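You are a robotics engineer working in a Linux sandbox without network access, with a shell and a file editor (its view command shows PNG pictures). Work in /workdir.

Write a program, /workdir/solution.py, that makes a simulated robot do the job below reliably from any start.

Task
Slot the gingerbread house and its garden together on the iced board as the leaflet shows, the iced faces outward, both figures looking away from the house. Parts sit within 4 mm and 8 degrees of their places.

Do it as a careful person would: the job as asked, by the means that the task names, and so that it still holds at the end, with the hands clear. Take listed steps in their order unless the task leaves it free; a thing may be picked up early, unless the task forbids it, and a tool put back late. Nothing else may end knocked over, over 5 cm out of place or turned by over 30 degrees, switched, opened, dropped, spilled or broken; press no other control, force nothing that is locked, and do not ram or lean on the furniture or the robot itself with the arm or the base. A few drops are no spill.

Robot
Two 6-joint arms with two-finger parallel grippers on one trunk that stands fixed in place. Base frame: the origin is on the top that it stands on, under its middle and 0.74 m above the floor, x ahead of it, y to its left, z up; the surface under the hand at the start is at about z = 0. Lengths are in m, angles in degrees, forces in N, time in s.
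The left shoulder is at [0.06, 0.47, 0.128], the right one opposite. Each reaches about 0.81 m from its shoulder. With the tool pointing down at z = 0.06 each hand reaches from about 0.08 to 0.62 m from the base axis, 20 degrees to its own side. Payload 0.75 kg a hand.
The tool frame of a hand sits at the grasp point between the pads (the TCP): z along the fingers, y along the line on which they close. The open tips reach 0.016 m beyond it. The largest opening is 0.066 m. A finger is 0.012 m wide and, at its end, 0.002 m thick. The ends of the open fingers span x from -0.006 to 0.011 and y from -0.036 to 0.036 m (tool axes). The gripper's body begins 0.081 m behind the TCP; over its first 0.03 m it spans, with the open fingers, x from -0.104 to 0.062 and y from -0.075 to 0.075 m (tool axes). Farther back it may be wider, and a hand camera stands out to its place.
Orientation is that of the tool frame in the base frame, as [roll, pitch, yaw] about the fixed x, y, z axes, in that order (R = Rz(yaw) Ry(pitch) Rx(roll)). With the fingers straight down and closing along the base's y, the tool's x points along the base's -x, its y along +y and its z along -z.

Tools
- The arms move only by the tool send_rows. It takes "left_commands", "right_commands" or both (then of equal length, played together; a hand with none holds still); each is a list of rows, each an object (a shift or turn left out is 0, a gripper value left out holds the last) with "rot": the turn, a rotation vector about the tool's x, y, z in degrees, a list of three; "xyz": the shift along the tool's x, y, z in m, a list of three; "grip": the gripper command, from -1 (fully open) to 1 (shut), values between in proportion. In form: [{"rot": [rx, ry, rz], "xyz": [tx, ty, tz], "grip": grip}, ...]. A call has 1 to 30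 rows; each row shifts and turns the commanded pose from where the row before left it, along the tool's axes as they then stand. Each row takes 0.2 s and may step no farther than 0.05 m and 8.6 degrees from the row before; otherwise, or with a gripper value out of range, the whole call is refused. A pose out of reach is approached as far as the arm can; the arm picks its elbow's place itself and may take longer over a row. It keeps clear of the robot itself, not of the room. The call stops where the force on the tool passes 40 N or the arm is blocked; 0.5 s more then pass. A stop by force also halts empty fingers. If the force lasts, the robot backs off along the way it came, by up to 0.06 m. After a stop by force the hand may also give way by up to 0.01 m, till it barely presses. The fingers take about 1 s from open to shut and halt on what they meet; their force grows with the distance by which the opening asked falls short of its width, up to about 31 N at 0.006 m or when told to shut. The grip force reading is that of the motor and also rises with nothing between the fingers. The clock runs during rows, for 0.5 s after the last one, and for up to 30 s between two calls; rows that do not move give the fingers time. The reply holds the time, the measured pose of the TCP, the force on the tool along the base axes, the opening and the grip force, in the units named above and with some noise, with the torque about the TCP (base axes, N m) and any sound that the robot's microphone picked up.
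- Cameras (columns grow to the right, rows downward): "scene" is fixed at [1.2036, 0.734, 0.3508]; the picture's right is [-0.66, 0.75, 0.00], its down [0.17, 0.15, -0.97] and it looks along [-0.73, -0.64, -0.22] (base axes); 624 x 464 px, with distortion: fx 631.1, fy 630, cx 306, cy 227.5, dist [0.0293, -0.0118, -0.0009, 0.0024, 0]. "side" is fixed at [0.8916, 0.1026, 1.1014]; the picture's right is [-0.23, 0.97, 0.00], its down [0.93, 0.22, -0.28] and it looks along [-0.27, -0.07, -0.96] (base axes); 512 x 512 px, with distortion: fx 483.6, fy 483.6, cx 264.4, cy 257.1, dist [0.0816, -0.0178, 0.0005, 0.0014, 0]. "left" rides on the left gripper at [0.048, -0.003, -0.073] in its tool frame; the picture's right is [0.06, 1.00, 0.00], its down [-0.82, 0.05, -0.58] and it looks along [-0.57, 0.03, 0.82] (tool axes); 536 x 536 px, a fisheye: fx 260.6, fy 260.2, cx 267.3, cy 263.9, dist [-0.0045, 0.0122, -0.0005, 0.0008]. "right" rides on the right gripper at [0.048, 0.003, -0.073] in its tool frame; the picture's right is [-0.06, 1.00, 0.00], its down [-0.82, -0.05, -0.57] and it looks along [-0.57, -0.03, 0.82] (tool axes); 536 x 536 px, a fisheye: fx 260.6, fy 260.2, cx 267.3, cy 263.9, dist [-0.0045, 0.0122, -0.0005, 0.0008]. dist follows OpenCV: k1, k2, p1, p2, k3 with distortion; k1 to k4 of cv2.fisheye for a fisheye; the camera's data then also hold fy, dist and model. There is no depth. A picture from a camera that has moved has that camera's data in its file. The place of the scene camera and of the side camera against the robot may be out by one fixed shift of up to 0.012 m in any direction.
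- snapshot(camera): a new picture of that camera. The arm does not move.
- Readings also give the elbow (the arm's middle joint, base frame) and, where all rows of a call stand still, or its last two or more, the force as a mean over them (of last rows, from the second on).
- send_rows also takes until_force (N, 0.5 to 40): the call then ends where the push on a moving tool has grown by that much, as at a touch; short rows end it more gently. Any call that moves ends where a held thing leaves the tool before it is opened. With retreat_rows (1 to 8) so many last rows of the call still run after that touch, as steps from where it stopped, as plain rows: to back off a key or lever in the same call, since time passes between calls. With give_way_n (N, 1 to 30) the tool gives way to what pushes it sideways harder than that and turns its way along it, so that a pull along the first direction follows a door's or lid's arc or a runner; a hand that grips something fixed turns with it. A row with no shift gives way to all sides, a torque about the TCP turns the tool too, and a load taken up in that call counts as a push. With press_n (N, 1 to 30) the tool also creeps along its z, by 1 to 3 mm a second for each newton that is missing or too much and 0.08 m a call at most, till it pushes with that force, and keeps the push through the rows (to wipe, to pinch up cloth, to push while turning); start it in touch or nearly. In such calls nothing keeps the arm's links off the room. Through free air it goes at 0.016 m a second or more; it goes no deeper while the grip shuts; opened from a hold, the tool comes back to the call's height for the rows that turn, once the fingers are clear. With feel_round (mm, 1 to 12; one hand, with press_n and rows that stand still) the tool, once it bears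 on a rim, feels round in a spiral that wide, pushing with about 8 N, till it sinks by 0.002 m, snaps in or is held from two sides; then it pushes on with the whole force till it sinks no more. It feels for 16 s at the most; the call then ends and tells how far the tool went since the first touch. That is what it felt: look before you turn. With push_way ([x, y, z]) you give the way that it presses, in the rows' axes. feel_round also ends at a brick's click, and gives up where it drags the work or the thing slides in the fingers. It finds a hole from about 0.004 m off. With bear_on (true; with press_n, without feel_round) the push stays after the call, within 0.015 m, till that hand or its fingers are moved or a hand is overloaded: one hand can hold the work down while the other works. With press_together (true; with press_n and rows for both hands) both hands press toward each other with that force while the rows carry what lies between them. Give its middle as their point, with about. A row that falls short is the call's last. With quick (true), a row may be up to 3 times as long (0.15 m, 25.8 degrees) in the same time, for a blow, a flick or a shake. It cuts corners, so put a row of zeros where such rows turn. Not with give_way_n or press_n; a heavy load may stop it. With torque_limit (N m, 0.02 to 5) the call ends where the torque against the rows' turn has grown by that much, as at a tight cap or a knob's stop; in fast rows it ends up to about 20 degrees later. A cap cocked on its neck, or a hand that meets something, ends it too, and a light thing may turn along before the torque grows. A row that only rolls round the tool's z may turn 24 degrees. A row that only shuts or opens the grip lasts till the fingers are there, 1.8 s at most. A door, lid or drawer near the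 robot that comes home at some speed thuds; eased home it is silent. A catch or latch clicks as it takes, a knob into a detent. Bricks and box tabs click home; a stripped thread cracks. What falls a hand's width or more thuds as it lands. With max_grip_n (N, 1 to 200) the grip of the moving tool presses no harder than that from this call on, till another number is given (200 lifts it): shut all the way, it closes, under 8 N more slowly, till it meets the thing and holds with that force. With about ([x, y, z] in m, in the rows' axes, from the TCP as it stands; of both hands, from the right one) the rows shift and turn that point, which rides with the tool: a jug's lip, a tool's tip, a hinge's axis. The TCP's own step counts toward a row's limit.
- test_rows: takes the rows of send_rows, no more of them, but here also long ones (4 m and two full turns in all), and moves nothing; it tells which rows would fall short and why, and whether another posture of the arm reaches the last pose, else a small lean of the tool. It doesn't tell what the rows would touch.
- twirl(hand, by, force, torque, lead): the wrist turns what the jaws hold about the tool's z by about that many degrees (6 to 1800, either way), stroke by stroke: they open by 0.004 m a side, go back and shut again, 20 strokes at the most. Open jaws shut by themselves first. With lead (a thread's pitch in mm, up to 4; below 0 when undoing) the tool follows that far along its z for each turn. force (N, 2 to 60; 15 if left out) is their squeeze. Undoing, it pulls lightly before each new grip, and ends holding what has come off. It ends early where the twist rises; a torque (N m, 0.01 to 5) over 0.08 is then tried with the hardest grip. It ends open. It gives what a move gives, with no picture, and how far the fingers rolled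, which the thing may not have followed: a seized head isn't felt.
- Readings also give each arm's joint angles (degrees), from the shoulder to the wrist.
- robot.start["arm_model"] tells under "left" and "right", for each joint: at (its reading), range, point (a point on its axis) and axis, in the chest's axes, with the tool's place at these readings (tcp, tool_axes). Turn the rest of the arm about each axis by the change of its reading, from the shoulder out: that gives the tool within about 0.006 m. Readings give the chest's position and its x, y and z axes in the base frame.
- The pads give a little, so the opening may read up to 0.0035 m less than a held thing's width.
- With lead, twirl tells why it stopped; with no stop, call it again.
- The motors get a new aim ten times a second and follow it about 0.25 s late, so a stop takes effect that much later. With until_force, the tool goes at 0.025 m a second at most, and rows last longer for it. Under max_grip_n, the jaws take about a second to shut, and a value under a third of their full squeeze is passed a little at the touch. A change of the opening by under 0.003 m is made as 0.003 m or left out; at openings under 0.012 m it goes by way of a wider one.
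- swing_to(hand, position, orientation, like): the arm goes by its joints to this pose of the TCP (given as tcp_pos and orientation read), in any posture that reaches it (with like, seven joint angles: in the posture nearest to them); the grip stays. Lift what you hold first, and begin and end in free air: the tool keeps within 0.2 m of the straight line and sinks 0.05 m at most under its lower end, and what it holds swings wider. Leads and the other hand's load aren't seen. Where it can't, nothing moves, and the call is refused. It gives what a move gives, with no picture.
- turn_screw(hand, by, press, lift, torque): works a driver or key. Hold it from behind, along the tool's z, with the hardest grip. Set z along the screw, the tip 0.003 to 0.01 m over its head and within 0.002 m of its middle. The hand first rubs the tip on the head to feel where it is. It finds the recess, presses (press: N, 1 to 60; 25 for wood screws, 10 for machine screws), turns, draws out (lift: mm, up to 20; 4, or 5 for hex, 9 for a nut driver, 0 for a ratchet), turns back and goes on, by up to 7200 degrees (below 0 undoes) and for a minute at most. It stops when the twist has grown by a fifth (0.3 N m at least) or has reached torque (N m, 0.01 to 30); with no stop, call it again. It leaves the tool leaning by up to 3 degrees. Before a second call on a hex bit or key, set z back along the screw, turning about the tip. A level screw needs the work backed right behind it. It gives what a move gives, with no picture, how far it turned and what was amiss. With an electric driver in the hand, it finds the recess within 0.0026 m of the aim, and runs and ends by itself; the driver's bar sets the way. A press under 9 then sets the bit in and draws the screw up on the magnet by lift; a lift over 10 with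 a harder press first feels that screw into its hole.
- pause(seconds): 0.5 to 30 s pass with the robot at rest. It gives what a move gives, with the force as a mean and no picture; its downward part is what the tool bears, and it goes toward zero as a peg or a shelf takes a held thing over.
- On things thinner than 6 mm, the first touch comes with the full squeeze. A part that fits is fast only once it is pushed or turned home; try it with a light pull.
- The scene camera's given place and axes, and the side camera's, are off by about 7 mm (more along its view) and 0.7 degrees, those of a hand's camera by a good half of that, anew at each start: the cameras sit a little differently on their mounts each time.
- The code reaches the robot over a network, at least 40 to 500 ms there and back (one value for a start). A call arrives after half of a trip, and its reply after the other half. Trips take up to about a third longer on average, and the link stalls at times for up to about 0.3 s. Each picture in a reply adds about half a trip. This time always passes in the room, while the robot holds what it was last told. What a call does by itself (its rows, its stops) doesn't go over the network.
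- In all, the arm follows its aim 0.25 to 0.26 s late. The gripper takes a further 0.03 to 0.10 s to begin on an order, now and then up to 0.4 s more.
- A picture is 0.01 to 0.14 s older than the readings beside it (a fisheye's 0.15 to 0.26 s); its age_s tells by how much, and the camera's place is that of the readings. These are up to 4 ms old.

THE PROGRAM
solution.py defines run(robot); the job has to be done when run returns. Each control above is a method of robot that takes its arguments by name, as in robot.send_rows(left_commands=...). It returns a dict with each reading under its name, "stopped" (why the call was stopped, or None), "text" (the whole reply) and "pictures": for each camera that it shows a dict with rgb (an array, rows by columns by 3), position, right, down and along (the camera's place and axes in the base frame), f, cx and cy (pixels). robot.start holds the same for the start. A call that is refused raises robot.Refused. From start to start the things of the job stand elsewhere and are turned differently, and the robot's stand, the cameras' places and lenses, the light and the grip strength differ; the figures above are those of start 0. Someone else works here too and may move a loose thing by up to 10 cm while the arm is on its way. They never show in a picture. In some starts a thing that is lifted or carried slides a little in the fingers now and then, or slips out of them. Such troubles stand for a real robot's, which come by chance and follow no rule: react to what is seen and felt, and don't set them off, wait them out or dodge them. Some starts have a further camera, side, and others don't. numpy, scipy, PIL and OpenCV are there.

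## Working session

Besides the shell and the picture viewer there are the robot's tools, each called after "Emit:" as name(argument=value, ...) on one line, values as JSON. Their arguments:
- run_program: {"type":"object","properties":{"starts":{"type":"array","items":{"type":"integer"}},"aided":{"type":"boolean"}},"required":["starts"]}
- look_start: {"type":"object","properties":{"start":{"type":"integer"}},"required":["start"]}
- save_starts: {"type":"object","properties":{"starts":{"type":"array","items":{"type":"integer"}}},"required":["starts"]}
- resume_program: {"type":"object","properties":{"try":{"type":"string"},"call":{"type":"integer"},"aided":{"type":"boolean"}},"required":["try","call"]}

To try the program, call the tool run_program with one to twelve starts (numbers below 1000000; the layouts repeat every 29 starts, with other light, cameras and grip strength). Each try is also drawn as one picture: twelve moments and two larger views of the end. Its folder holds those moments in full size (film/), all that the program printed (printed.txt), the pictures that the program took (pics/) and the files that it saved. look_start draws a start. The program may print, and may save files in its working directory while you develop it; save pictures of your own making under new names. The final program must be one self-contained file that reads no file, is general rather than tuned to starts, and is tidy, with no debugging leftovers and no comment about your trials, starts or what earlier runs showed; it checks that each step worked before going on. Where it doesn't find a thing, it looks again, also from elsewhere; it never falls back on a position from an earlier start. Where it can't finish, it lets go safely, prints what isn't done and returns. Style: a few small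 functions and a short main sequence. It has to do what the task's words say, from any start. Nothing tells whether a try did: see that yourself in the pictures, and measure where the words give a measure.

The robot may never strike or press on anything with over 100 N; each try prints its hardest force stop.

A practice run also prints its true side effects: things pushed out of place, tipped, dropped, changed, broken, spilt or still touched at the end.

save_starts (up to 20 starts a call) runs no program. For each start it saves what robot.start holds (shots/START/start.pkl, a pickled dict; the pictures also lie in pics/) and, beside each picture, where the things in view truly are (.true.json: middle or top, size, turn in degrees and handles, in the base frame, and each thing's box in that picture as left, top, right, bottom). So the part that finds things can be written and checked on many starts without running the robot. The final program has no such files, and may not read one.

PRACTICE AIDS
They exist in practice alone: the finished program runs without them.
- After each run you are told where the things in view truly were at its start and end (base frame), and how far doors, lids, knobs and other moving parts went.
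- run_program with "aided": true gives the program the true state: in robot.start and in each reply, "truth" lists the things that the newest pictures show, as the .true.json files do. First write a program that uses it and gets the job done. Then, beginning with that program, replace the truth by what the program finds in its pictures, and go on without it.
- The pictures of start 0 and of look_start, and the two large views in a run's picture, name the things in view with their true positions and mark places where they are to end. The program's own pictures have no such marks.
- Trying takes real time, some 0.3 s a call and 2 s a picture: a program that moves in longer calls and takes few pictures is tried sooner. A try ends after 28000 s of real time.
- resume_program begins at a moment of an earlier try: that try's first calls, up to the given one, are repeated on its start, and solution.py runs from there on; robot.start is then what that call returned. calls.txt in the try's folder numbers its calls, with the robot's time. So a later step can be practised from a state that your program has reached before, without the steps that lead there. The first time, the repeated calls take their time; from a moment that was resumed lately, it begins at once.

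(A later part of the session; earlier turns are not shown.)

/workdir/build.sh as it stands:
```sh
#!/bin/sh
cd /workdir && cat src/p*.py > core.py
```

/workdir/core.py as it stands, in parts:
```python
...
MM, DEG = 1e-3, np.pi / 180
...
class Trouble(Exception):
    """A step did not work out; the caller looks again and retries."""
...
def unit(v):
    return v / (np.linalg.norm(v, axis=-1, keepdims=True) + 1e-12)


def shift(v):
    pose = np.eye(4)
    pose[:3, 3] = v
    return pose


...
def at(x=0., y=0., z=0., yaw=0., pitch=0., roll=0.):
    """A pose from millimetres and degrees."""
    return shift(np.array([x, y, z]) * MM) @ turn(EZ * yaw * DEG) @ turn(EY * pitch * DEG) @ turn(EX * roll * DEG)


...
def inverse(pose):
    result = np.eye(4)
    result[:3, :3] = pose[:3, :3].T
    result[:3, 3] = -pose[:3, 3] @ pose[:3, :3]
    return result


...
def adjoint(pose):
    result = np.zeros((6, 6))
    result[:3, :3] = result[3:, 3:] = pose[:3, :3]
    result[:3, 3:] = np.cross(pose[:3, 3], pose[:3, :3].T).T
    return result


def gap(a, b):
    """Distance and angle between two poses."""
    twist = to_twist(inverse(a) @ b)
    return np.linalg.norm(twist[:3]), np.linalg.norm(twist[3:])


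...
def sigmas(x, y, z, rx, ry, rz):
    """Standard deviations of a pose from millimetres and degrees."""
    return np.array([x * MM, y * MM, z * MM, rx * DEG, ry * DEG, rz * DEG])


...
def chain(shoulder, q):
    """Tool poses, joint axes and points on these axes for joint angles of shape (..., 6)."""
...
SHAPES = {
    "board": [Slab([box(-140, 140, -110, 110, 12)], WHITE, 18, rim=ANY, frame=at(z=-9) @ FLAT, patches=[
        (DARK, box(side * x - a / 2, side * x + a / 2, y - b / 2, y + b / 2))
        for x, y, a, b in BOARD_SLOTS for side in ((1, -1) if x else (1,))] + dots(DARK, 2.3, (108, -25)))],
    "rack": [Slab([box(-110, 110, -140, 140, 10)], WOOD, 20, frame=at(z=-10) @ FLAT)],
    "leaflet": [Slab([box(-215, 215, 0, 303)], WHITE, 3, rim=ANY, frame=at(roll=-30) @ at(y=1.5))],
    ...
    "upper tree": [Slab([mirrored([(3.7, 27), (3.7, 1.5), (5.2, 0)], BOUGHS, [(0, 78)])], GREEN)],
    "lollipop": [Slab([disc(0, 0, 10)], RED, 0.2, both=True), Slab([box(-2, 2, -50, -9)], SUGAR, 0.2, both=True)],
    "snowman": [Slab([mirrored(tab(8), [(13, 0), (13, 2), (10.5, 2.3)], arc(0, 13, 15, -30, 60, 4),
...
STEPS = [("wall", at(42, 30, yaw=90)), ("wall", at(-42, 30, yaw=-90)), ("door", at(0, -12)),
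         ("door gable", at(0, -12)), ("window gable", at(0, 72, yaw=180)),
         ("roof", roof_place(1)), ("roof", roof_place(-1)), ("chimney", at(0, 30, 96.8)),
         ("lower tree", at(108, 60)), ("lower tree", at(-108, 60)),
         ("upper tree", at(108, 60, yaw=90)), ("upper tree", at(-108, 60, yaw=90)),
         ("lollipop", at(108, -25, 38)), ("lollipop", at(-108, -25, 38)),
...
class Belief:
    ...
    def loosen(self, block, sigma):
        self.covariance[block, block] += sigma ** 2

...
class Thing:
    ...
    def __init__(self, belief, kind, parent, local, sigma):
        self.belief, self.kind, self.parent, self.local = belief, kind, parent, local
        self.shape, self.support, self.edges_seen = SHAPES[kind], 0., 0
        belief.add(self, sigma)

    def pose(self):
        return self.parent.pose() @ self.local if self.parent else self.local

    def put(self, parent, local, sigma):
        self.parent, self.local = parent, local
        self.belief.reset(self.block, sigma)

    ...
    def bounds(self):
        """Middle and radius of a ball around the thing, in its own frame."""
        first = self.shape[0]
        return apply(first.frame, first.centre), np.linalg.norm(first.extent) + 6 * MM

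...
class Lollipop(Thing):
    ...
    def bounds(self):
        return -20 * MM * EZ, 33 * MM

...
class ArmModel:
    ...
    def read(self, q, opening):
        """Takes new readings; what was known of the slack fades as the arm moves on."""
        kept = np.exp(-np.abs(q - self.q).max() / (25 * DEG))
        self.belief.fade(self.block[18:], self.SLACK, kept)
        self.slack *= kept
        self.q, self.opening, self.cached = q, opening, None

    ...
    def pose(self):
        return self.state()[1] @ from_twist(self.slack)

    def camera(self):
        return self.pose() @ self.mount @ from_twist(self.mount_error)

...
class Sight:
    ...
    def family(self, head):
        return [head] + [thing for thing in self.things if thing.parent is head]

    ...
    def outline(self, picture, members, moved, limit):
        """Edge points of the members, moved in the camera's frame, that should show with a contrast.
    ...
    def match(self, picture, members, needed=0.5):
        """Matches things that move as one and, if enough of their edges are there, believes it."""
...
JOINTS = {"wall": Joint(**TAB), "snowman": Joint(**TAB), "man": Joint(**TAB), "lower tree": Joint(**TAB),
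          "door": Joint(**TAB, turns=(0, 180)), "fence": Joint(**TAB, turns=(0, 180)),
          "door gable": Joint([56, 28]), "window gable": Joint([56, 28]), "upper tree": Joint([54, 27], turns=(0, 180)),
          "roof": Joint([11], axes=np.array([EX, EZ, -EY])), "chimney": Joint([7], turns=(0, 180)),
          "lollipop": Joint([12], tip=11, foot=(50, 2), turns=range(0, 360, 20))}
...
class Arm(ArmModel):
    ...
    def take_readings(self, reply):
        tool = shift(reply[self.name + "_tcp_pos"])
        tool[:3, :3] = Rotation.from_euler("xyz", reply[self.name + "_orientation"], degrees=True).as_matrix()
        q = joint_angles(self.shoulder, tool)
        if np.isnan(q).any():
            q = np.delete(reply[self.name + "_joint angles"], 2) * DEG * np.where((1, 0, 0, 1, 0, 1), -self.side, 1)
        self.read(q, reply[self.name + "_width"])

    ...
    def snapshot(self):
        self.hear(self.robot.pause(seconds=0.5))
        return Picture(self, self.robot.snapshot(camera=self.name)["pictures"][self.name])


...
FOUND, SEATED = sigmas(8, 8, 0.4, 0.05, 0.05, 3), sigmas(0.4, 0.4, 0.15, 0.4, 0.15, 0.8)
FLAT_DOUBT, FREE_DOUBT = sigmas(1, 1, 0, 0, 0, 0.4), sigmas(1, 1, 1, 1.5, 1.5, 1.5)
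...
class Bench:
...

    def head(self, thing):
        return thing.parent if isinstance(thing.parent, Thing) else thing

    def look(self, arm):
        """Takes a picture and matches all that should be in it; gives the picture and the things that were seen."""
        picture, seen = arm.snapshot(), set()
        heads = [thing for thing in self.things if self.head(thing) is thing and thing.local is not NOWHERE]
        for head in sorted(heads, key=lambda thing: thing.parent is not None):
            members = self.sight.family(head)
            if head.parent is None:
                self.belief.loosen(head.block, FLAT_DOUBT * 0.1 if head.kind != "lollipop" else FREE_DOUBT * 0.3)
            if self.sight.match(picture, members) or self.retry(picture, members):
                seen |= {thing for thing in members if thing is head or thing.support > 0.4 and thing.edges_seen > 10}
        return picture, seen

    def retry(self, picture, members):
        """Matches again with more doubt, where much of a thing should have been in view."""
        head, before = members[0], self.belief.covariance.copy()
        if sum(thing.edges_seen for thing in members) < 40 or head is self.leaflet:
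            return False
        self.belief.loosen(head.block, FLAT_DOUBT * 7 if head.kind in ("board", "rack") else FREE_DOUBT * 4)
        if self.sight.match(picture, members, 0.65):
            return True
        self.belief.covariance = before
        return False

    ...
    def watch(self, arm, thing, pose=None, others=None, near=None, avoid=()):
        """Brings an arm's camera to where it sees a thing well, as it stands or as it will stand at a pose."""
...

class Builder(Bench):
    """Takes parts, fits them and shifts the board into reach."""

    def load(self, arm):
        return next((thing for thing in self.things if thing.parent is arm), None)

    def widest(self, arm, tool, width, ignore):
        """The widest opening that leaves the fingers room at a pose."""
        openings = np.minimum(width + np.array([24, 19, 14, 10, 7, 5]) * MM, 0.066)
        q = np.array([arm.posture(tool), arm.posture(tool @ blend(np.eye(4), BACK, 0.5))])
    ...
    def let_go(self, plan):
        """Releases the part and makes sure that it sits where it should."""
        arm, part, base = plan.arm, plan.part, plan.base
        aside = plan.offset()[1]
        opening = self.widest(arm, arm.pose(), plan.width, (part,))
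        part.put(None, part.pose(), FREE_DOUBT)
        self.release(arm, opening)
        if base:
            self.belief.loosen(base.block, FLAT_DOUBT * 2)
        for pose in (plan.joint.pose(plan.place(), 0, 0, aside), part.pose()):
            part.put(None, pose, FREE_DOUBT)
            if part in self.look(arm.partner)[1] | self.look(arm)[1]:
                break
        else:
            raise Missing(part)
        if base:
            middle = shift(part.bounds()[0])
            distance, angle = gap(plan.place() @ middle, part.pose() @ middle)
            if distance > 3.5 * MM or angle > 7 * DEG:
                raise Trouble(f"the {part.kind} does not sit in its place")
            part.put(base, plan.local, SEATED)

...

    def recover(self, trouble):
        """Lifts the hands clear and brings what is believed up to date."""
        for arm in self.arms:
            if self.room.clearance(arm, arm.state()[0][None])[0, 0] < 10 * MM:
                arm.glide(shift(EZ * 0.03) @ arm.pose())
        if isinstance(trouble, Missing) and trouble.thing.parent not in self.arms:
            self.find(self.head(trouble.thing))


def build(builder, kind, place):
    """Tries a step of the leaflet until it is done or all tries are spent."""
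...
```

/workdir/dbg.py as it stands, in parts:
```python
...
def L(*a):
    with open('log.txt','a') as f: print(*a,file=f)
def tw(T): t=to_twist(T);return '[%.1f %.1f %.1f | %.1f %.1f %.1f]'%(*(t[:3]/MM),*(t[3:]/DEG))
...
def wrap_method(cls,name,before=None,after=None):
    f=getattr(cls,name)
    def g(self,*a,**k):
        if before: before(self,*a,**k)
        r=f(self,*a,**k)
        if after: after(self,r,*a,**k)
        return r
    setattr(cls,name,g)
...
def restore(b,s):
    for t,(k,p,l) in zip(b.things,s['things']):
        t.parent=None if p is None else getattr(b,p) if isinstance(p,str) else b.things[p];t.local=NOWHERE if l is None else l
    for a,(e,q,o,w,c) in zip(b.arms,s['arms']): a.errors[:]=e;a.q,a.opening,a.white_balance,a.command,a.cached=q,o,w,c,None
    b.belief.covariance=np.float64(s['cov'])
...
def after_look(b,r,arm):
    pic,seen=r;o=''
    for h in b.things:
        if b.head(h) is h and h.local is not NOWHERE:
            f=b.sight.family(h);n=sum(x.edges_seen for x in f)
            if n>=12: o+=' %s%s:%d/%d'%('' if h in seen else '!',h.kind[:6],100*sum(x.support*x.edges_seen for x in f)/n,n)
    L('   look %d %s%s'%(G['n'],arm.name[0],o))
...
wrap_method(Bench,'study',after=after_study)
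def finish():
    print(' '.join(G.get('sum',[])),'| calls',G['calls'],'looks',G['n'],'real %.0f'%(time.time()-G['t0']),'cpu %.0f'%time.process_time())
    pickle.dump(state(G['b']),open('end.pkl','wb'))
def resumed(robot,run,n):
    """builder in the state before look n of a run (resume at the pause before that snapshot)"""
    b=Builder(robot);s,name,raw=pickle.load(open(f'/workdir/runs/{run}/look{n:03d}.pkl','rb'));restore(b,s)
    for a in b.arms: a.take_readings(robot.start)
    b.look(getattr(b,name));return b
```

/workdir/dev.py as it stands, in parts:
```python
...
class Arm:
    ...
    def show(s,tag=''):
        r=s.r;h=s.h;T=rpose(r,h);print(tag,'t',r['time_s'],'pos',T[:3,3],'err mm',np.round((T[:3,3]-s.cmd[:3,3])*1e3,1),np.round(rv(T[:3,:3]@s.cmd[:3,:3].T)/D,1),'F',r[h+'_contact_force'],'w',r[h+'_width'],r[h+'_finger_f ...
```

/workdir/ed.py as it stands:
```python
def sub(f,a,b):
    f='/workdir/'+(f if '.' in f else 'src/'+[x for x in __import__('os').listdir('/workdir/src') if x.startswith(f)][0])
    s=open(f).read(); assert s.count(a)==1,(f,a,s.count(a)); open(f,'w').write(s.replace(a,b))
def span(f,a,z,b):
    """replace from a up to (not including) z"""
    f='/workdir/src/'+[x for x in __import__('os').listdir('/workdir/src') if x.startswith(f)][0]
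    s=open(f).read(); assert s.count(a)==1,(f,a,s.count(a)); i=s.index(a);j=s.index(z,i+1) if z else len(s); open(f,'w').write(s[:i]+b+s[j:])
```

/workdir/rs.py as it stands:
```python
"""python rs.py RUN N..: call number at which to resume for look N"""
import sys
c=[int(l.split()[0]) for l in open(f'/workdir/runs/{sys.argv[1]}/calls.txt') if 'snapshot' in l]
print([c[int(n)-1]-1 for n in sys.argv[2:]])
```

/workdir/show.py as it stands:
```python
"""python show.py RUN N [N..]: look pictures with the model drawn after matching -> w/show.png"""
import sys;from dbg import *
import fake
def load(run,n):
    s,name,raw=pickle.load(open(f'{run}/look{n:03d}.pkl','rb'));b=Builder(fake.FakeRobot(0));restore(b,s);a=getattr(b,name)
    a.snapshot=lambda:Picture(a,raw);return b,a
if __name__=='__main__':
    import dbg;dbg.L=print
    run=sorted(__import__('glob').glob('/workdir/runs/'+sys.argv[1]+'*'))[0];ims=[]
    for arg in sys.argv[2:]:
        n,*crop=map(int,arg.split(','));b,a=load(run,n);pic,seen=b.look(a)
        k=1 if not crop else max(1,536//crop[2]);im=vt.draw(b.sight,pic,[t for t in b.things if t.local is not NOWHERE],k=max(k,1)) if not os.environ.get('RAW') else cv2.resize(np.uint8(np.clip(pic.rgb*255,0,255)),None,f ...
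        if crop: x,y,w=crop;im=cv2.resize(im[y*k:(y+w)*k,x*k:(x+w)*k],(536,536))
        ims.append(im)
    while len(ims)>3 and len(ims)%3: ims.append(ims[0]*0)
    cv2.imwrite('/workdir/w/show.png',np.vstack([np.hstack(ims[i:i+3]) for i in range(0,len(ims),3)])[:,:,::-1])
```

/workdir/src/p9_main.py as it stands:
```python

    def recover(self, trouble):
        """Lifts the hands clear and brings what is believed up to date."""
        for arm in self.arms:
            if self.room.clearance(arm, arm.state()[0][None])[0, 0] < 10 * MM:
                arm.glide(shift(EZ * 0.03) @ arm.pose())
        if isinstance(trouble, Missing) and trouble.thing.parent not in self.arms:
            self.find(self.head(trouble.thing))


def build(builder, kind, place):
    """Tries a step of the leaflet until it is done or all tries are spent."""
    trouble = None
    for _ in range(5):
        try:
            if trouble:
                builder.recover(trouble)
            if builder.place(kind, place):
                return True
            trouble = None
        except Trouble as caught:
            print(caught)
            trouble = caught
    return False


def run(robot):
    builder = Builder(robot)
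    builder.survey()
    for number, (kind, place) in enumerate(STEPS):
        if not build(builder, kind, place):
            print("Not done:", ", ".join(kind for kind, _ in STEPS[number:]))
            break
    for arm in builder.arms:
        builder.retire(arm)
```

View /workdir/w/show.png

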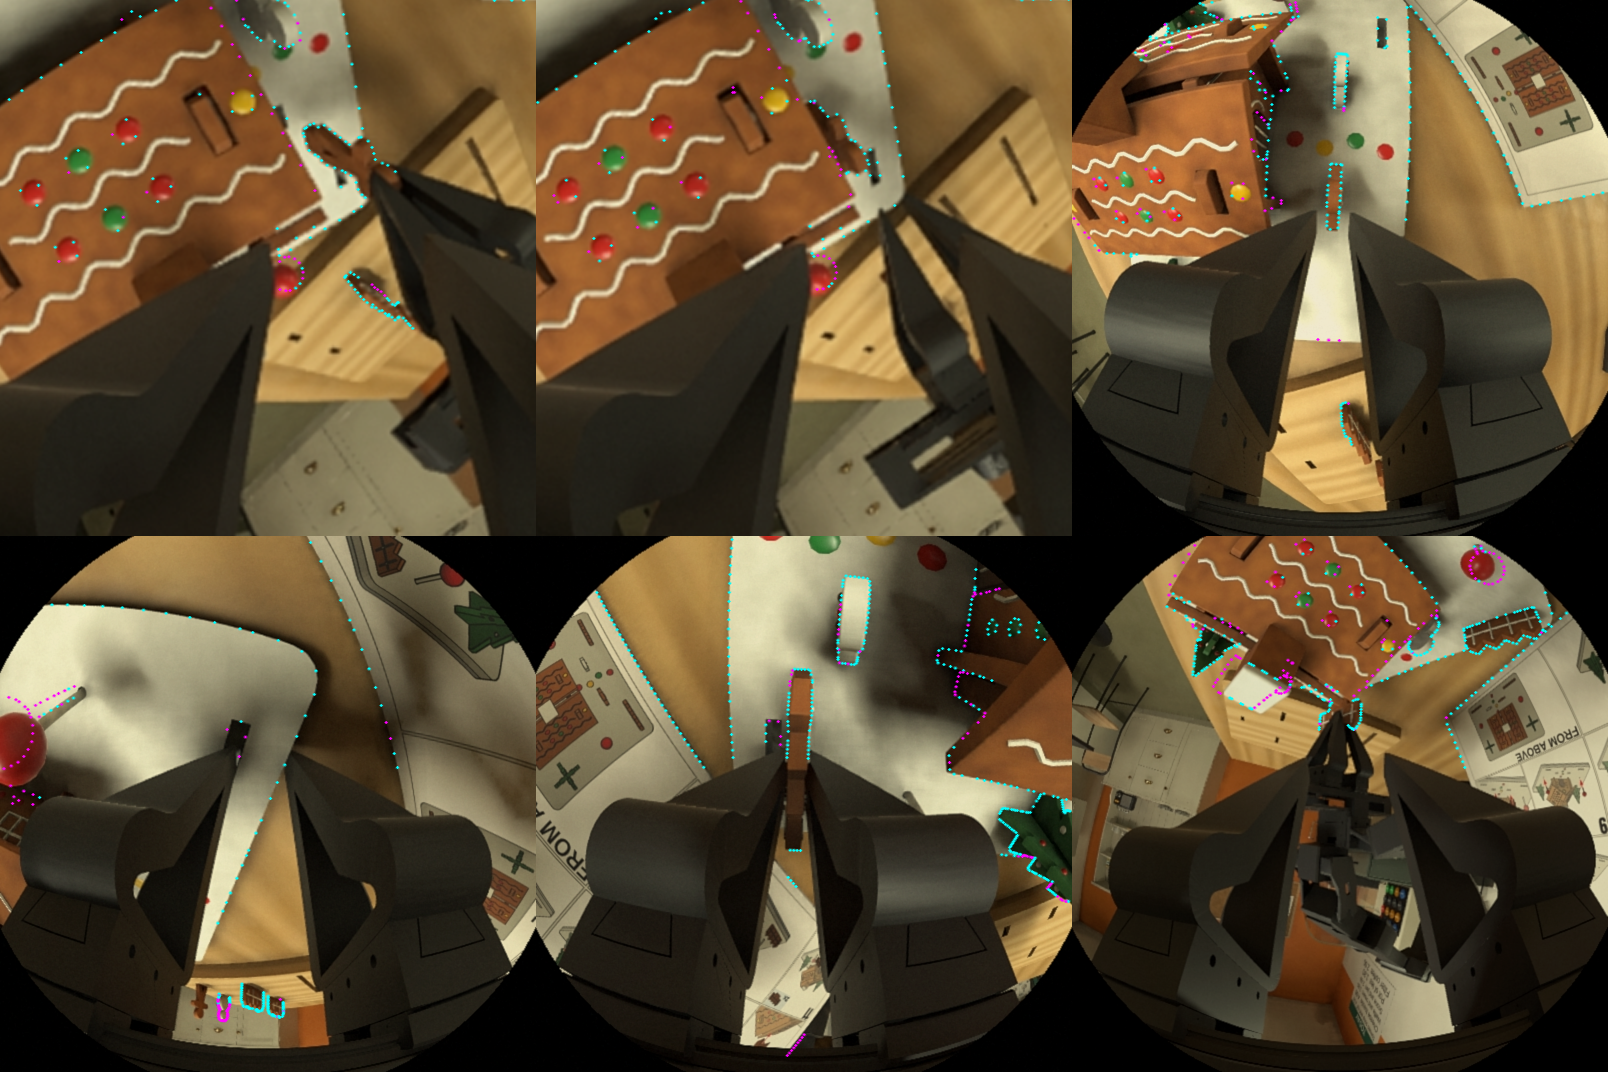

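```bash
cd /workdir && cat > t28.py <<'E'
"""python t28.py RUN KIND from to: offset of seated parts measured look by look"""
import sys,glob;from show import *
import dbg;dbg.L=lambda *a:None
run=sorted(glob.glob('/workdir/runs/'+sys.argv[1]+'*'))[0]
for n in range(int(sys.argv[3]),int(sys.argv[4])):
    b,a=load(run,n);ts=[t for t in b.things if t.kind==sys.argv[2] and t.parent is b.board]
    if not ts: continue
    pic,seen=b.look(a);o=''
    if b.board not in seen: continue
    for t in ts:
        if t.edges_seen<15 and b.sight.outline(pic,[t],np.eye(4),150)[0].size<35: continue
        nom=[p for k,p in STEPS if k==t.kind];nom=min(nom,key=lambda p:gap(p,t.local)[0])
        t.put(b.board,nom,sigmas(3,3,1,3,3,3))
        if t.kind=='lollipop':
            t.put(b.board,nom,np.zeros(6));sp=adjoint(at(z=-44))*sigmas(.3,.3,1,5,5,.1);b.belief.covariance[np.ix_(t.block,t.block)]+=sp@sp.T
        ok=b.sight.match(pic,[t]);sd=np.sqrt(np.diag(b.belief.covariance)[t.block])
        if ok: o+=' x%+.0f %s %d/%d sd %s'%(nom[0,3]/MM,tw(inverse(nom)@t.local),100*t.support,t.edges_seen,sd[:3]/MM)
    if o: print(n,a.name[0],o)
E
python t28.py 029 chimney 1 86; python t28.py 025_start3 chimney 60 121 | tail -22
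```

```text
8 l  x+0 [-0.4 0.4 0.1 | 1.9 1.5 1.5] 95/145 sd [1.3 2.6 0.3]
10 r  x+0 [0.5 -0.6 0.2 | -0.9 1.2 0.9] 97/81 sd [1.4 0.9 0.5]
12 r  x+0 [0.1 -0.9 -0.1 | -0.8 1.4 0.3] 97/86 sd [1.4 0.9 0.5]
30 r  x+0 [1.3 -5.0 0.5 | 1.4 0.6 -0.9] 89/69 sd [0.7 1.4 0.8]
32 r  x+0 [1.0 -5.1 0.5 | 1.7 1.4 -1.6] 89/67 sd [0.7 1.4 0.8]
36 r  x+0 [-0.3 -7.4 -0.2 | 0.4 1.6 -1.0] 91/101 sd [1.3 0.4 0.5]
38 r  x+0 [-0.5 -8.1 -0.4 | 0.9 1.4 -0.3] 95/100 sd [1.3 0.5 0.4]
40 r  x+0 [-0.6 -7.9 -0.4 | 1.1 2.1 -0.2] 94/102 sd [1.3 0.5 0.5]
42 r  x+0 [-0.5 -7.3 -0.4 | 0.6 1.6 -0.9] 98/102 sd [1.3 0.5 0.5]
48 r  x+0 [0.6 -4.7 -0.8 | 2.4 -0.1 -0.1] 82/73 sd [0.6 1.6 0.8]
50 r  x+0 [-1.6 -3.0 -1.3 | 2.7 0.4 0.2] 59/49 sd [1.2 2.5 0.7]
52 r  x+0 [-1.5 -2.6 -1.1 | 2.7 0.3 -0.0] 65/49 sd [1.2 2.5 0.7]
54 r  x+0 [-1.3 -2.6 -1.1 | 2.7 0.1 0.1] 62/48 sd [1.2 2.5 0.7]
56 l  x+0 [2.4 -2.4 0.5 | -0.1 0.9 0.0] 96/112 sd [1.1 2.2 0.4]
58 r  x+0 [2.4 -6.2 0.1 | 0.6 1.7 -1.5] 84/66 sd [2.2 0.9 0.7]
60 r  x+0 [2.5 -5.6 -0.0 | 0.2 1.5 -1.9] 90/65 sd [2.2 0.9 0.6]
62 r  x+0 [2.3 -6.0 0.0 | 0.0 1.5 -1.6] 87/66 sd [2.2 0.9 0.7]
72 r  x+0 [1.6 -5.8 -0.1 | 0.4 2.4 -0.1] 83/107 sd [2.  1.  0.5]
74 r  x+0 [1.7 -5.8 -0.2 | 1.0 2.2 0.4] 86/107 sd [2.  1.  0.5]
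76 r  x+0 [1.6 -6.2 -0.2 | 0.8 2.5 0.2] 82/107 sd [2.  1.  0.5]
78 r  x+0 [1.3 -5.9 0.1 | -0.1 1.5 0.1] 86/107 sd [2.  1.  0.4]
82 r  x+0 [-2.2 -7.0 -1.6 | 0.9 1.2 -0.4] 96/99 sd [0.9 0.3 0.5]
84 r  x+0 [-2.2 -6.7 -1.6 | 1.0 1.2 -0.1] 97/100 sd [0.9 0.3 0.5]
89 r  x+0 [0.4 0.2 -0.2 | 0.0 0.1 0.1] 89/29 sd [1.7 2.5 0.6]
90 r  x+0 [-0.2 -0.5 0.1 | -2.5 -0.3 0.3] 87/55 sd [2.5 1.8 0.4]
103 r  x+0 [-0.1 0.1 -0.1 | -0.2 0.0 -0.1] 76/116 sd [1.9 1.3 0.5]
105 l  x+0 [0.1 -0.6 -0.5 | -1.0 3.0 1.5] 100/65 sd [2.5 0.7 0.5]
106 r  x+0 [1.0 -0.0 -0.4 | -0.6 0.8 0.1] 66/45 sd [1.9 1.8 0.7]
107 l  x+0 [0.4 -0.5 -0.1 | -0.3 2.2 1.7] 91/69 sd [2.6 0.7 0.4]
109 r  x+0 [0.2 -0.2 -0.1 | 0.2 0.3 0.4] 86/74 sd [1.9 1.4 0.6]
110 r  x+0 [-1.8 -1.3 -0.2 | -2.4 0.8 0.2] 68/85 sd [2.1 2.3 0.4]
111 l  x+0 [0.3 -0.5 -0.5 | -0.9 -0.2 1.2] 97/101 sd [0.6 0.4 0.3]
112 r  x+0 [-0.4 0.1 -0.0 | -2.2 -1.8 0.2] 89/46 sd [1.8 1.8 0.6]
113 l  x+0 [0.3 -0.7 -0.5 | -1.0 0.1 1.1] 96/101 sd [0.5 0.5 0.3]
```

```bash
cd /workdir && python t28.py 029 lollipop 12 86 | cut -c1-150 | awk 'NR<9 || NR%3==0'
```

```text
14 l  x+108 [0.6 -0.4 -0.1 | 0.5 0.8 0.0] 97/46 sd [1.7 1.  0.9]
17 l  x+108 [-0.3 0.4 -0.3 | -0.4 -0.6 0.0] 100/78 sd [0.3 0.6 0.5]
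18 l  x+108 [0.1 -0.4 0.1 | 0.5 0.2 -0.0] 100/74 sd [0.4 0.7 0.6]
19 l  x+108 [0.4 -1.2 0.4 | 1.6 0.5 -0.0] 100/65 sd [0.5 0.8 0.7]
20 l  x+108 [0.1 -0.3 0.1 | 0.3 0.4 -0.0] 95/60 sd [0.5 0.9 0.8]
21 l  x+108 [-4.0 -5.0 0.5 | 5.6 -4.1 0.1] 96/64 sd [0.5 0.6 0.7]
22 l  x+108 [-4.4 -5.2 1.0 | 5.9 -4.6 0.1] 96/65 sd [0.5 0.6 0.7]
23 l  x+108 [-4.1 -5.6 0.3 | 6.4 -4.1 0.1] 98/64 sd [0.5 0.6 0.6]
24 l  x+108 [-4.3 -4.9 1.3 | 5.6 -4.5 0.1] 96/66 sd [0.4 0.7 0.7]
27 l  x+108 [-4.2 0.4 -0.1 | -0.5 -5.3 0.0] 98/76 sd [0.3 0.7 0.5]
36 r  x+108 [-4.5 -0.3 -1.2 | 0.4 -5.8 -0.0] 100/70 sd [0.4 0.5 0.7]
39 l  x+108 [-3.9 1.3 -0.3 | -1.8 -5.0 0.0] 98/72 sd [0.4 0.2 0.5]
42 r  x+108 [-4.6 3.3 -1.2 | -4.2 -5.9 -0.0] 100/65 sd [0.4 0.4 0.8]
48 r  x-108 [-3.9 3.8 -0.3 | -4.9 -5.2 -0.0] 100/87 sd [0.8 1.  0.9]
54 r  x-108 [-4.0 3.8 -0.3 | -5.0 -5.2 0.0] 100/100 sd [1.6 1.2 0.7]
59 l  x+108 [-3.9 4.2 -0.3 | -5.2 -4.8 0.0] 100/71 sd [0.4 0.4 0.6] x-108 [-3.9 3.3 0.1 | -4.5 -5.0 -0.0] 95/73 sd [1.4 0.5 0.8]
62 r  x+108 [-4.6 4.1 -0.6 | -5.2 -5.8 -0.0] 98/74 sd [0.5 0.5 0.8]
67 l  x+108 [-4.0 4.4 -0.3 | -5.4 -5.0 0.0] 90/61 sd [0.8 0.7 0.9]
73 l  x+108 [-4.3 4.3 -0.1 | -5.4 -5.4 0.0] 95/47 sd [0.4 0.7 0.9]
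78 r  x+108 [-4.9 3.8 -0.6 | -5.0 -6.3 -0.0] 88/87 sd [0.8 0.9 0.9]
82 r  x+108 [-4.3 3.5 -1.1 | -4.5 -5.5 -0.0] 100/55 sd [0.2 0.4 0.8]
85 l  x-108 [-3.2 4.3 -1.1 | -5.6 -4.4 0.0] 100/72 sd [0.2 0.5 0.5]
```

```bash
cd /workdir && ls runs/029_start3/film runs/029_start3 | head -30; awk '/STROKE/,/stroke end/' runs/029_start3/log.txt | cut -c1-60 | tr '\n' '|' ; echo; python - <<'E'
import pickle,numpy as np
from dbg import *
for n in range(17,28):
    s,name,raw=pickle.load(open(f'runs/029_start3/look{n:03d}.pkl','rb'));e,q,o,w,c=s['arms'][0]
    T=chain(np.array([.06,.47,.128]),q)[0];print(n,q/DEG,'open %.1f'%(o/MM),T[:3,3]/MM,'cmd-q',(chain(np.array([.06,.47,.128]),c)[0][:3,3]-T[:3,3])/MM,(c-q)/DEG)
E
python rs.py 029_start3 12 20 21 30; tail -2 runs/029_start3/calls.txt; grep -n snapshot runs/029_start3/calls.txt | sed -n '120,150p' | awk '{print $2}' | tr '\n' ' '
```

```text
runs/029_start3:
calls.txt
end.pkl
film
film.png
log.txt
look001.pkl
look002.pkl
look003.pkl
look004.pkl
look005.pkl
look006.pkl
look007.pkl
look008.pkl
look009.pkl
look010.pkl
look011.pkl
look012.pkl
look013.pkl
look014.pkl
look015.pkl
look016.pkl
look017.pkl
look018.pkl
look019.pkl
look020.pkl
look021.pkl
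look022.pkl
look023.pkl
look024.pkl
STROKE (455,-4,133) to [445.  65. 240.] n 25 call 85|      board (455,-4,133)|      board (455,-4,133)|   look 17 l board:96/91 rack:100/34|      board (455,-4,133)|      board (455,-4,133)|      board (455,-4,133)|      board (455,-4,133)|      board (455,-4,133)|      board (455,-4,133)|      board (455,-4,133)|   grip board w 15.6 err [0.6 0.2 0.4 | 0.1 0.1 -0.1] q [-41|      board (455,-4,133)|   look 18 l board:70/70|      board (459,14,132)|   look 19 l board:65/64 rack:100/64|      board (445,13,148)|   look 20 l board:63/66 lollip:100/36|      board (442,2,169)|   look 21 l board:42/71 leafle:97/48 rack:98/118|      board (461,11,200)|   look 22 l board:43/69 leafle:92/26 rack:71/245|      board (463,10,225)|   look 23 l board:44/69 leafle:90/22 rack:82/50|      board (455,34,238)|   look 24 l board:45/68 leafle:95/23 rack:92/28|      board (445,57,238)|   look 25 l board:43/66 leafle:95/23|      board (445,60,238)|   look 26 l board:53/65 leafle:80/25 rack:84/200|   release w 15.6|      board (444,60,238)|      board (444,60,238)|      board (444,60,238)|   look 27 l board:63/83 leafle:73/30 rack:77/289|      board (445,59,239)|   stroke end (445,59,239)|
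17 [-41.4  39.   63.1   3.8  76.    7.4] open 23.0 [469.5 125.8  61.3] cmd-q [ 2.  -2.2 15.9] [ 0.  -1.6 -0.3 -0.2 -0.  -0. ]
18 [-39.1  39.1  69.6   3.   69.   10.5] open 15.6 [475.5 144.7  27.7] cmd-q [ 9.   3.6 26.8] [ 0.8 -2.7 -0.4  0.5  0.4 -0. ]
19 [-43.3  31.3  83.7   3.6  62.3 -15.8] open 16.7 [422.9 142.9  28. ] cmd-q [ 3.1 -3.  21.7] [ 0.2 -2.4 -0.2 -0.5  0.1 -2.2]
20 [-50.3  28.8  87.9   4.2  60.7 -52.4] open 18.8 [372.7 113.6  28. ] cmd-q [ 2.2 -1.8 15. ] [ 0.1 -1.9  0.1 -0.2 -0.1 -3. ]
21 [-57.   31.9  82.6   4.8  63.3 -91. ] open 19.0 [339.2  67.1  27.8] cmd-q [ 1.4 -2.4  3.3] [ 0.1 -0.1 -0.6 -0.5  0.2 -3.1]
22 [ -61.8   40.6   67.     4.7   71.1 -120.1] open 19.2 [325.1   9.1  27.6] cmd-q [ 2.1 -1.6  5.7] [ 0.2 -0.5 -0.2 -0.2 -0.1 -3.1]
23 [ -62.8   41.    66.2    4.7   71.3 -133.8] open 19.2 [318.    2.3  27.9] cmd-q [ 4.8 -0.9 26.1] [ 0.5 -2.8  0.  -0.3  0.3 -1.8]
24 [ -62.5   35.7   75.8    4.9   66.7 -133.5] open 19.0 [308.6  25.4  28. ] cmd-q [ 4.1 -1.1 23.7] [ 0.4 -2.8  0.2 -0.2  0.  -1.9]
25 [ -62.5   35.2   76.6    4.9   66.1 -134.6] open 19.2 [308.4  26.9  28.1] cmd-q [ 5.8 -0.2 23. ] [ 0.6 -2.7  0.2 -0.   0.1 -3.1]
26 [ -61.9   35.4   76.3    3.6   66.2 -118.7] open 15.6 [309.4  26.9  27.7] cmd-q [ 3. -2.  6.] [ 0.3 -0.4 -0.5 -0.2  0.   0.8]
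27 [ -62.    34.4   74.4    3.8   69.1 -118.7] open 21.5 [310.5  25.5  45.7] cmd-q [ 1.8 -4.6 26.9] [-0.  -2.9 -0.2 -0.1 -0.1  0.1]
[57, 103, 108, 155]
1195 2121.8 s send_rows
1196 2122.7 s swing_to
1230.4 1238.7 1244.3 1249.7 1257.9 1265.8 1271.1 1290.0 1295.4 1330.4 1332.1 1352.9 1354.7 1360.9 1366.9 1393.8 1418.4 1433.2 1438.9 1445.6 1452.2 1458.5 1464.3 1467.6 1470.7 1475.4 1481.1 1490.1 1494.9 1524.2 1525.8 
```

```bash
cd /workdir && ls runs/029_start3/film; python - <<'E'
import cv2,glob,numpy as np
fs=sorted(glob.glob('runs/029_start3/film/*.png'));print([cv2.imread(f).shape for f in fs][:3])
ims=[cv2.resize(cv2.imread(f)[150:330,230:410],None,fx=2.2,fy=2.2,interpolation=cv2.INTER_CUBIC) for f in fs[1:5]]
cv2.imwrite('w/show1.png',np.hstack(ims))
E
RAW=1 python show.py 029 20 21 22 > /dev/null; python - <<'E'
import cv2,numpy as np
a=cv2.imread('/workdir/w/show1.png');b=cv2.imread('/workdir/w/show.png');b=cv2.resize(b,(a.shape[1],a.shape[1]//3));cv2.imwrite('/workdir/w/show.png',np.vstack([a,b]))
E
```

```text
00_1228s.png
01_1293s.png
02_1365s.png
03_1438s.png
04_1516s.png
05_1596s.png
06_1681s.png
07_1773s.png
08_1870s.png
09_1972s.png
10_2077s.png
11_2123s.png
[(400, 640, 3), (400, 640, 3), (400, 640, 3)]
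```

View /workdir/w/show.png

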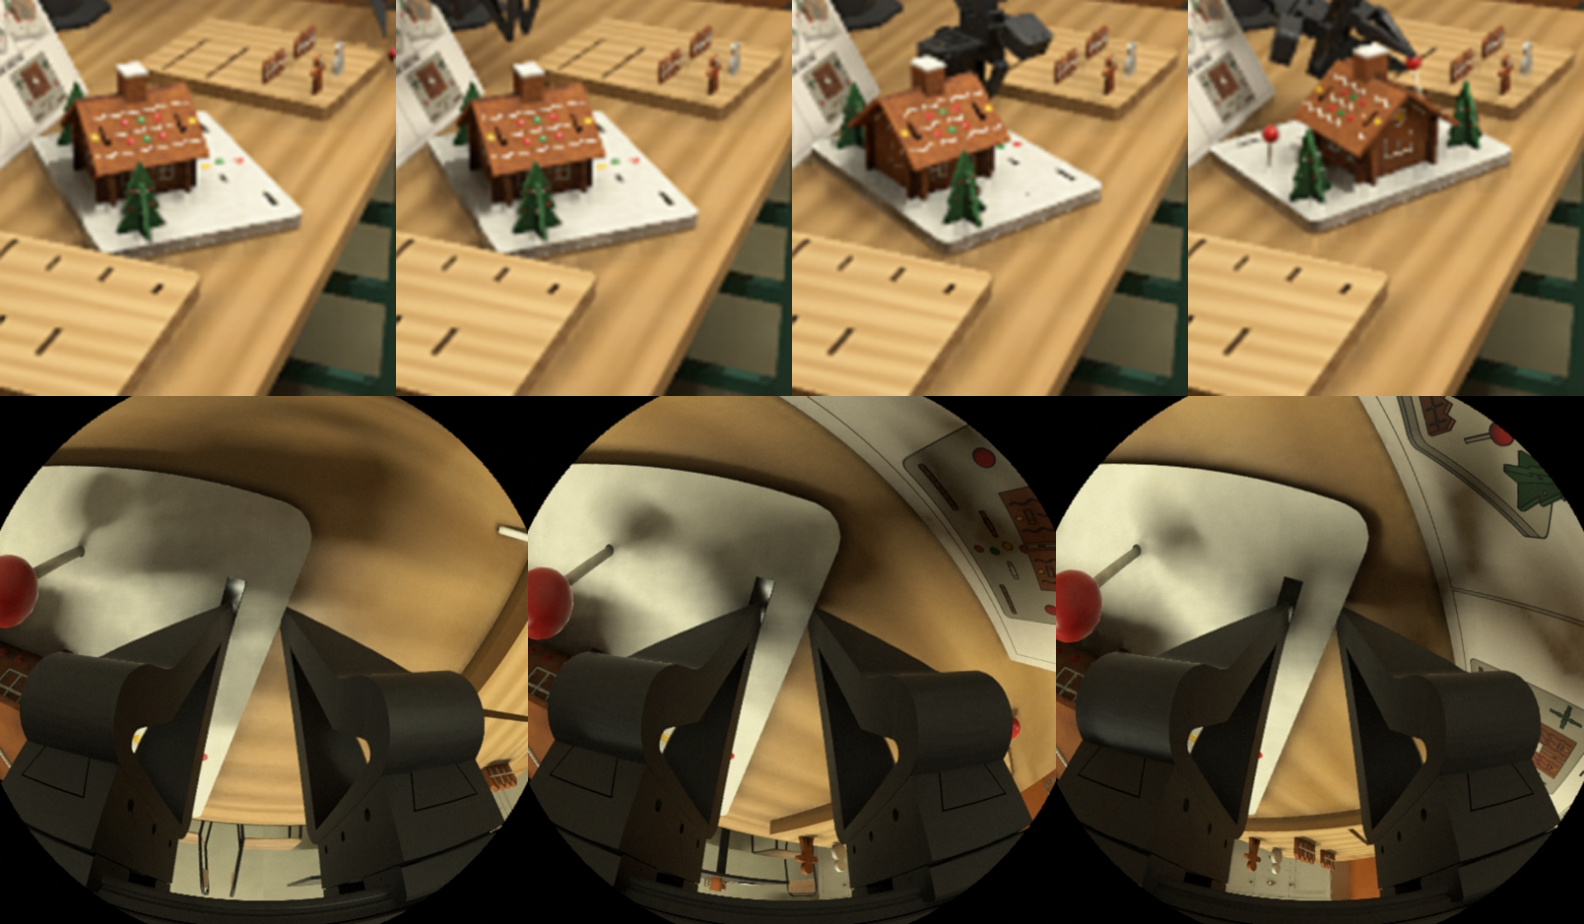

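```bash
cd /workdir && python - <<'E'
from ed import *
sub('p3','''        self.shape, self.support, self.edges_seen = SHAPES[kind], 0., 0
''','''        self.shape, self.support, self.edges_seen = SHAPES[kind], 0., 0
        self.wobbly = kind in ("chimney", "lollipop")
''')
span('p7','''    def head(self, thing):''','''    def retry(''','''    def head(self, thing):
        """The thing with which this one moves as one."""
        return thing.parent if isinstance(thing.parent, Thing) and not thing.wobbly else thing

    def look(self, arm):
        """Takes a picture and matches all that should be in it; gives the picture and the things that were seen."""
        picture, seen = arm.snapshot(), set()
        heads = [thing for thing in self.things if self.head(thing) is thing and thing.pose()[2, 3] > -1]
        for head in sorted(heads, key=lambda thing: thing.parent is not None):
            members = [head] + [thing for thing in self.things if thing is not head and self.head(thing) is head]
            self.belief.loosen(head.block, FREE_DOUBT * 0.3 if head.wobbly else FLAT_DOUBT * 0.1 * (head.parent is None))
            if self.sight.match(picture, members) or self.retry(picture, members):
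                seen |= {thing for thing in members if thing is head or thing.support > 0.4 and thing.edges_seen > 10}
        return picture, seen

''')
sub('p8','''        if base:
            middle = shift(part.bounds()[0])
            distance, angle = gap(plan.place() @ middle, part.pose() @ middle)
            if distance > 3.5 * MM or angle > 7 * DEG:
                raise Trouble(f"the {part.kind} does not sit in its place")
            part.put(base, plan.local, SEATED)
''','''        if base:
            if misfit(part, plan.place()) > 1:
                raise Trouble(f"the {part.kind} does not sit in its place")
            part.put(base, inverse(base.pose()) @ part.pose() if part.wobbly else plan.local, SEATED)
''')
sub('p8','''class Builder(Bench):
''','''def misfit(part, place):
    """How far a part lies from a place, as a share of what is allowed; a lollipop may lean in its hole."""
    middle = shift(part.bounds()[0])
    allowed = (4.5 * MM, 9 * DEG) if part.kind == "lollipop" else (2.6 * MM if part.wobbly else 3.5 * MM, 7 * DEG)
    return min(np.max(np.divide(gap(place @ at(yaw=yaw) @ middle, part.pose() @ middle), allowed))
               for yaw in (range(0, 360, 2) if part.kind == "lollipop" else JOINTS[part.kind].turns))


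class Builder(Bench):
''')
sub('p8','''    def recover(self, trouble):''','''    def fitted(self, kind, place):
        return next((part for part in self.things if part.kind == kind and part.parent is self.board
                     and gap(part.local, place)[0] < 0.03), None)

    def audit(self):
        """Measures every fitted part by itself, from several sides; those out of place count as loose again."""
        places = {self.fitted(kind, place): place for kind, place in STEPS if self.fitted(kind, place)}
        chimney, seen, eyes = self.fitted(*STEPS[7]), set(), []
        for part in places:
            self.belief.loosen(part.block, FREE_DOUBT * (3 if part.wobbly else 1.5))
            part.apart = True
        for arm, target in [(arm, target) for target in (self.board, chimney or self.board) for arm in self.arms]:
            self.watch(arm, target, avoid=eyes)
            seen |= self.look(arm)[1]
            eyes.append(arm.camera()[:3, 3])
        for part, place in places.items():
            for arm in self.arms:
                if part not in seen or misfit(part, self.board.pose() @ place) > 1:
                    self.watch(arm, part)
                    seen |= self.look(arm)[1]
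            if part not in seen and part.edges_seen > 40 or misfit(part, self.board.pose() @ place) > 1:
                part.put(None, part.pose(), FREE_DOUBT)

    def recover(self, trouble):''')
sub('p3','''        self.wobbly = kind in ("chimney", "lollipop")
''','''        self.wobbly = self.apart = kind in ("chimney", "lollipop")
''')
sub('p7','and not thing.wobbly else thing','and not thing.apart else thing')
sub('dbg.py','f=b.sight.family(h);n=','f=[x for x in b.things if b.head(x) is h];n=')
sub('dbg.py','def finish():','''def after_audit(b,r):
    for kind,place in STEPS:
        p=min([p for p in b.things if p.kind==kind],key=lambda p:gap(p.pose(),b.board.pose()@place)[0]);m=misfit(p,b.board.pose()@place)
        if m>.4 or p.parent is not b.board or p.wobbly: L('AUDIT',kind,'%.2f'%m,tw(inverse(b.board.pose()@place)@p.pose()),'' if p.parent is b.board else 'LOOSE')
wrap_method(Builder,'audit',after=after_audit)
def finish():''')
E
./build.sh; cat > solution.py <<'E'
import sys; sys.path.insert(0,'/workdir')
from dbg import *
def run(robot):
    b=Builder(robot);restore(b,pickle.load(open('/workdir/runs/029_start3/end.pkl','rb')))
    for a in b.arms: a.take_readings(robot.start)
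    try:
        T={}
        snap=robot.snapshot
        for c in ('scene','side','left'):
            try:
                for t in snap(camera=c)['truth']: T[t['name']+str(t['centre'])]=t
            except Exception as e: print(e)
        for t in T.values():
            if 'loll' in t['name'] or 'chim' in t['name'] or 'board' in t['name']: print({k:v for k,v in t.items() if k!='box'})
        b.audit()
        for kind,place in STEPS:
            if not b.fitted(kind,place): build(b,kind,place)
        b.audit()
    finally: finish()
E
```

```text
Traceback (most recent call last):
  File "<stdin>", line 44, in <module>
  File "/workdir/ed.py", line 3, in sub
    s=open(f).read(); assert s.count(a)==1,(f,a,s.count(a)); open(f,'w').write(s.replace(a,b))
                             ^^^^^^^^^^^^^
AssertionError: ('/workdir/src/p8_work.py', '    def recover(self, trouble):', 0)
```

Emit:
resume_program(try="029_start3", call=1196, aided=true)

```text
start 3: the program crashed; ended at 2124 s after 3 calls; force stops 0; side effects: none; picture: runs/030_start3/film.png
truly, at the start (base frame, m): iced house board middle [0.473, 0.002, 0.009], turned 165.0 degrees; chocolate door middle [0.546, -0.223, 0.035], turned 90.0 degrees; door gable middle [0.38, -0.333, 0.058], turned 90.0 degrees; window gable middle [0.325, -0.333, 0.058], turned 90.0 degrees; gingerbread man middle [0.559, 0.274, 0.04], turned 82.0 degrees; sugar snowman middle [0.568, 0.343, 0.038], turned 82.0 degrees; gingerbread wall middle [0.435, -0.333, 0.043], turned 90.0 degrees; lower tree half middle [0.436, -0.218, 0.042], turned 90.0 degrees; upper tree half middle [0.381, -0.218, 0.047], turned 90.0 degrees; gingerbread fence middle [0.492, 0.303, 0.031], turned 82.0 degrees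; gingerbread wall middle [0.49, -0.333, 0.043], turned 90.0 degrees; lower tree half middle [0.491, -0.218, 0.042], turned 90.0 degrees; upper tree half middle [0.326, -0.218, 0.047], turned 90.0 degrees; gingerbread fence middle [0.505, 0.402, 0.031], turned 82.0 degrees; gingerbread roof middle [0.42, 0.328, 0.05], turned 82.0 degrees; red lollipop middle [0.301, 0.259, 0.007], turned -173.0 degrees
truly, at the end (base frame, m): iced house board middle [0.446, 0.059, 0.009], turned -121.0 degrees; chocolate door middle [0.435, 0.065, 0.033], turned 59.0 degrees; door gable middle [0.434, 0.065, 0.068], turned -121.0 degrees; window gable middle [0.506, 0.021, 0.068], turned 59.0 degrees; gingerbread man middle [0.412, 0.122, 0.038], turned -122.0 degrees; sugar snowman middle [0.374, 0.06, 0.036], turned -122.0 degrees; gingerbread wall middle [0.493, 0.079, 0.041], turned 149.0 degrees; lower tree half middle [0.553, 0.119, 0.04], turned -121.0 degrees; upper tree half middle [0.552, 0.119, 0.057], turned 149.0 degrees; gingerbread fence middle [0.419, 0.186, 0.029], turned -122.0 degrees; gingerbread wall middle [0.449, 0.007, 0.041], turned -31.0 degrees; lower tree half middle [0.44, -0.065, 0.04], turned -121.0 degrees; upper tree half middle [0.44, -0.065, 0.057], turned 149.0 degrees; gingerbread fence middle [0.32, 0.024, 0.029], turned -122.0 degrees; gingerbread roof middle [0.45, 0.013, 0.091], turned -31.0 degrees; red lollipop middle [0.483, 0.165, 0.036], turned 54.0 degrees
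{'name': 'iced house board', 'centre': [0.446, 0.059, 0.009], 'size': [0.28, 0.22, 0.018], 'yaw': -121.0, 'tilt': 0, 'foot_top_z': [0.0, 0.018]}
{'name': 'red lollipop', 'centre': [0.483, 0.165, 0.036], 'size': [0.02, 0.02, 0.06], 'yaw': 54.0, 'tilt': 6, 'foot_top_z': [0.005, 0.067]}
 | calls 3 looks 0 real 475 cpu 1
Traceback (most recent call last):
  File "solution.py", line 15, in run
    b.audit()
    ^^^^^^^
AttributeError: 'Builder' object has no attribute 'audit'
```

```bash
cd /workdir && python - <<'E'
from ed import *
s=open('src/p9_main.py').read();i=s.index('def build');print(s[:60])
open('src/p8_work.py','a').write(s[:i].rstrip('\n')+'\n');open('src/p9_main.py','w').write('\n\n'+s[i:])
sub('p8','''    def recover(self, trouble):''','''    def fitted(self, kind, place):
        return next((part for part in self.things if part.kind == kind and part.parent is self.board
                     and gap(part.local, place)[0] < 0.03), None)

    def audit(self):
        """Measures every fitted part by itself, from several sides; those out of place count as loose again."""
        places = {self.fitted(kind, place): place for kind, place in STEPS if self.fitted(kind, place)}
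        chimney, seen, eyes = self.fitted(*STEPS[7]), set(), []
        for part in places:
            self.belief.loosen(part.block, FREE_DOUBT * (3 if part.wobbly else 1.5))
            part.apart = True
        for arm, target in [(arm, target) for target in (self.board, chimney or self.board) for arm in self.arms]:
            self.watch(arm, target, avoid=eyes)
            seen |= self.look(arm)[1]
            eyes.append(arm.camera()[:3, 3])
        for part, place in places.items():
            for arm in self.arms:
                if part not in seen or misfit(part, self.board.pose() @ place) > 1:
                    self.watch(arm, part)
                    seen |= self.look(arm)[1]
            if part not in seen and part.edges_seen > 40 or misfit(part, self.board.pose() @ place) > 1:
                part.put(None, part.pose(), FREE_DOUBT)

    def recover(self, trouble):''')
sub('p3','''        self.wobbly = kind in ("chimney", "lollipop")
''','''        self.wobbly = self.apart = kind in ("chimney", "lollipop")
''')
sub('p7','and not thing.wobbly else thing','and not thing.apart else thing')
sub('dbg.py','f=b.sight.family(h);n=','f=[x for x in b.things if b.head(x) is h];n=')
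sub('dbg.py','def finish():','''def after_audit(b,r):
    for kind,place in STEPS:
        p=min([p for p in b.things if p.kind==kind],key=lambda p:gap(p.pose(),b.board.pose()@place)[0]);m=misfit(p,b.board.pose()@place)
        if m>.4 or p.parent is not b.board or p.wobbly: L('AUDIT',kind,'%.2f'%m,tw(inverse(b.board.pose()@place)@p.pose()),'' if p.parent is b.board else 'LOOSE')
wrap_method(Builder,'audit',after=after_audit)
def finish():''')
E
./build.sh; python - <<'E'
import pickle,json,cv2,numpy as np
from dbg import *
V=pickle.load(open('w/V.pkl','rb'));th=json.load(open('shots/0/pics/000_side.true.json'))['things']
ims=[]
for i,v in V.items():
    nm=th[i]['name'] if i<len(th) else 'chimney'
    if not any(k in nm for k in ('chocolate','fence','tree')): continue
    print(i,nm,[(x[2]) for x in v])
    for side in (-1,1):
        c=[x for x in v if np.sign(inverse(x[1])[1,3])==side]
        if not c: ims.append(np.zeros((400,400,3),np.uint8));continue
        pic,T,_=max(c,key=lambda x:abs(unit(inverse(x[1])[:3,3])[1]));p=T[:3,3];r=np.hypot(*p[:2]);a=np.arctan2(r,p[2]);x,y=(p[:2]/r*a*260+267).astype(int);w=int(.045*260/np.linalg.norm(p))
        im=cv2.copyMakeBorder(pic['rgb'],200,200,200,200,0);ims.append(cv2.resize(im[y+200-w:y+200+w,x+200-w:x+200+w],(400,400),interpolation=cv2.INTER_CUBIC))
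while len(ims)%4: ims.append(ims[0]*0)
cv2.imwrite('w/show.png',np.vstack([np.hstack(ims[i:i+4]) for i in range(0,len(ims),4)])[:,:,::-1])
E
```

```text
    def recover(self, trouble):
        """Lifts the hands 
11 lower tree half [np.float64(-1.0), np.float64(-1.0), np.float64(-1.0)]
12 upper tree half [np.float64(-1.0), np.float64(-1.0), np.float64(-1.0)]
1 chocolate door [np.float64(-1.0), np.float64(-1.0), np.float64(-1.0)]
13 gingerbread fence [np.float64(-1.0), np.float64(-1.0), np.float64(-1.0)]Traceback (most recent call last):
  File "<stdin>", line 6, in <module>
TypeError: '<' not supported between instances of 'str' and 'int'
```

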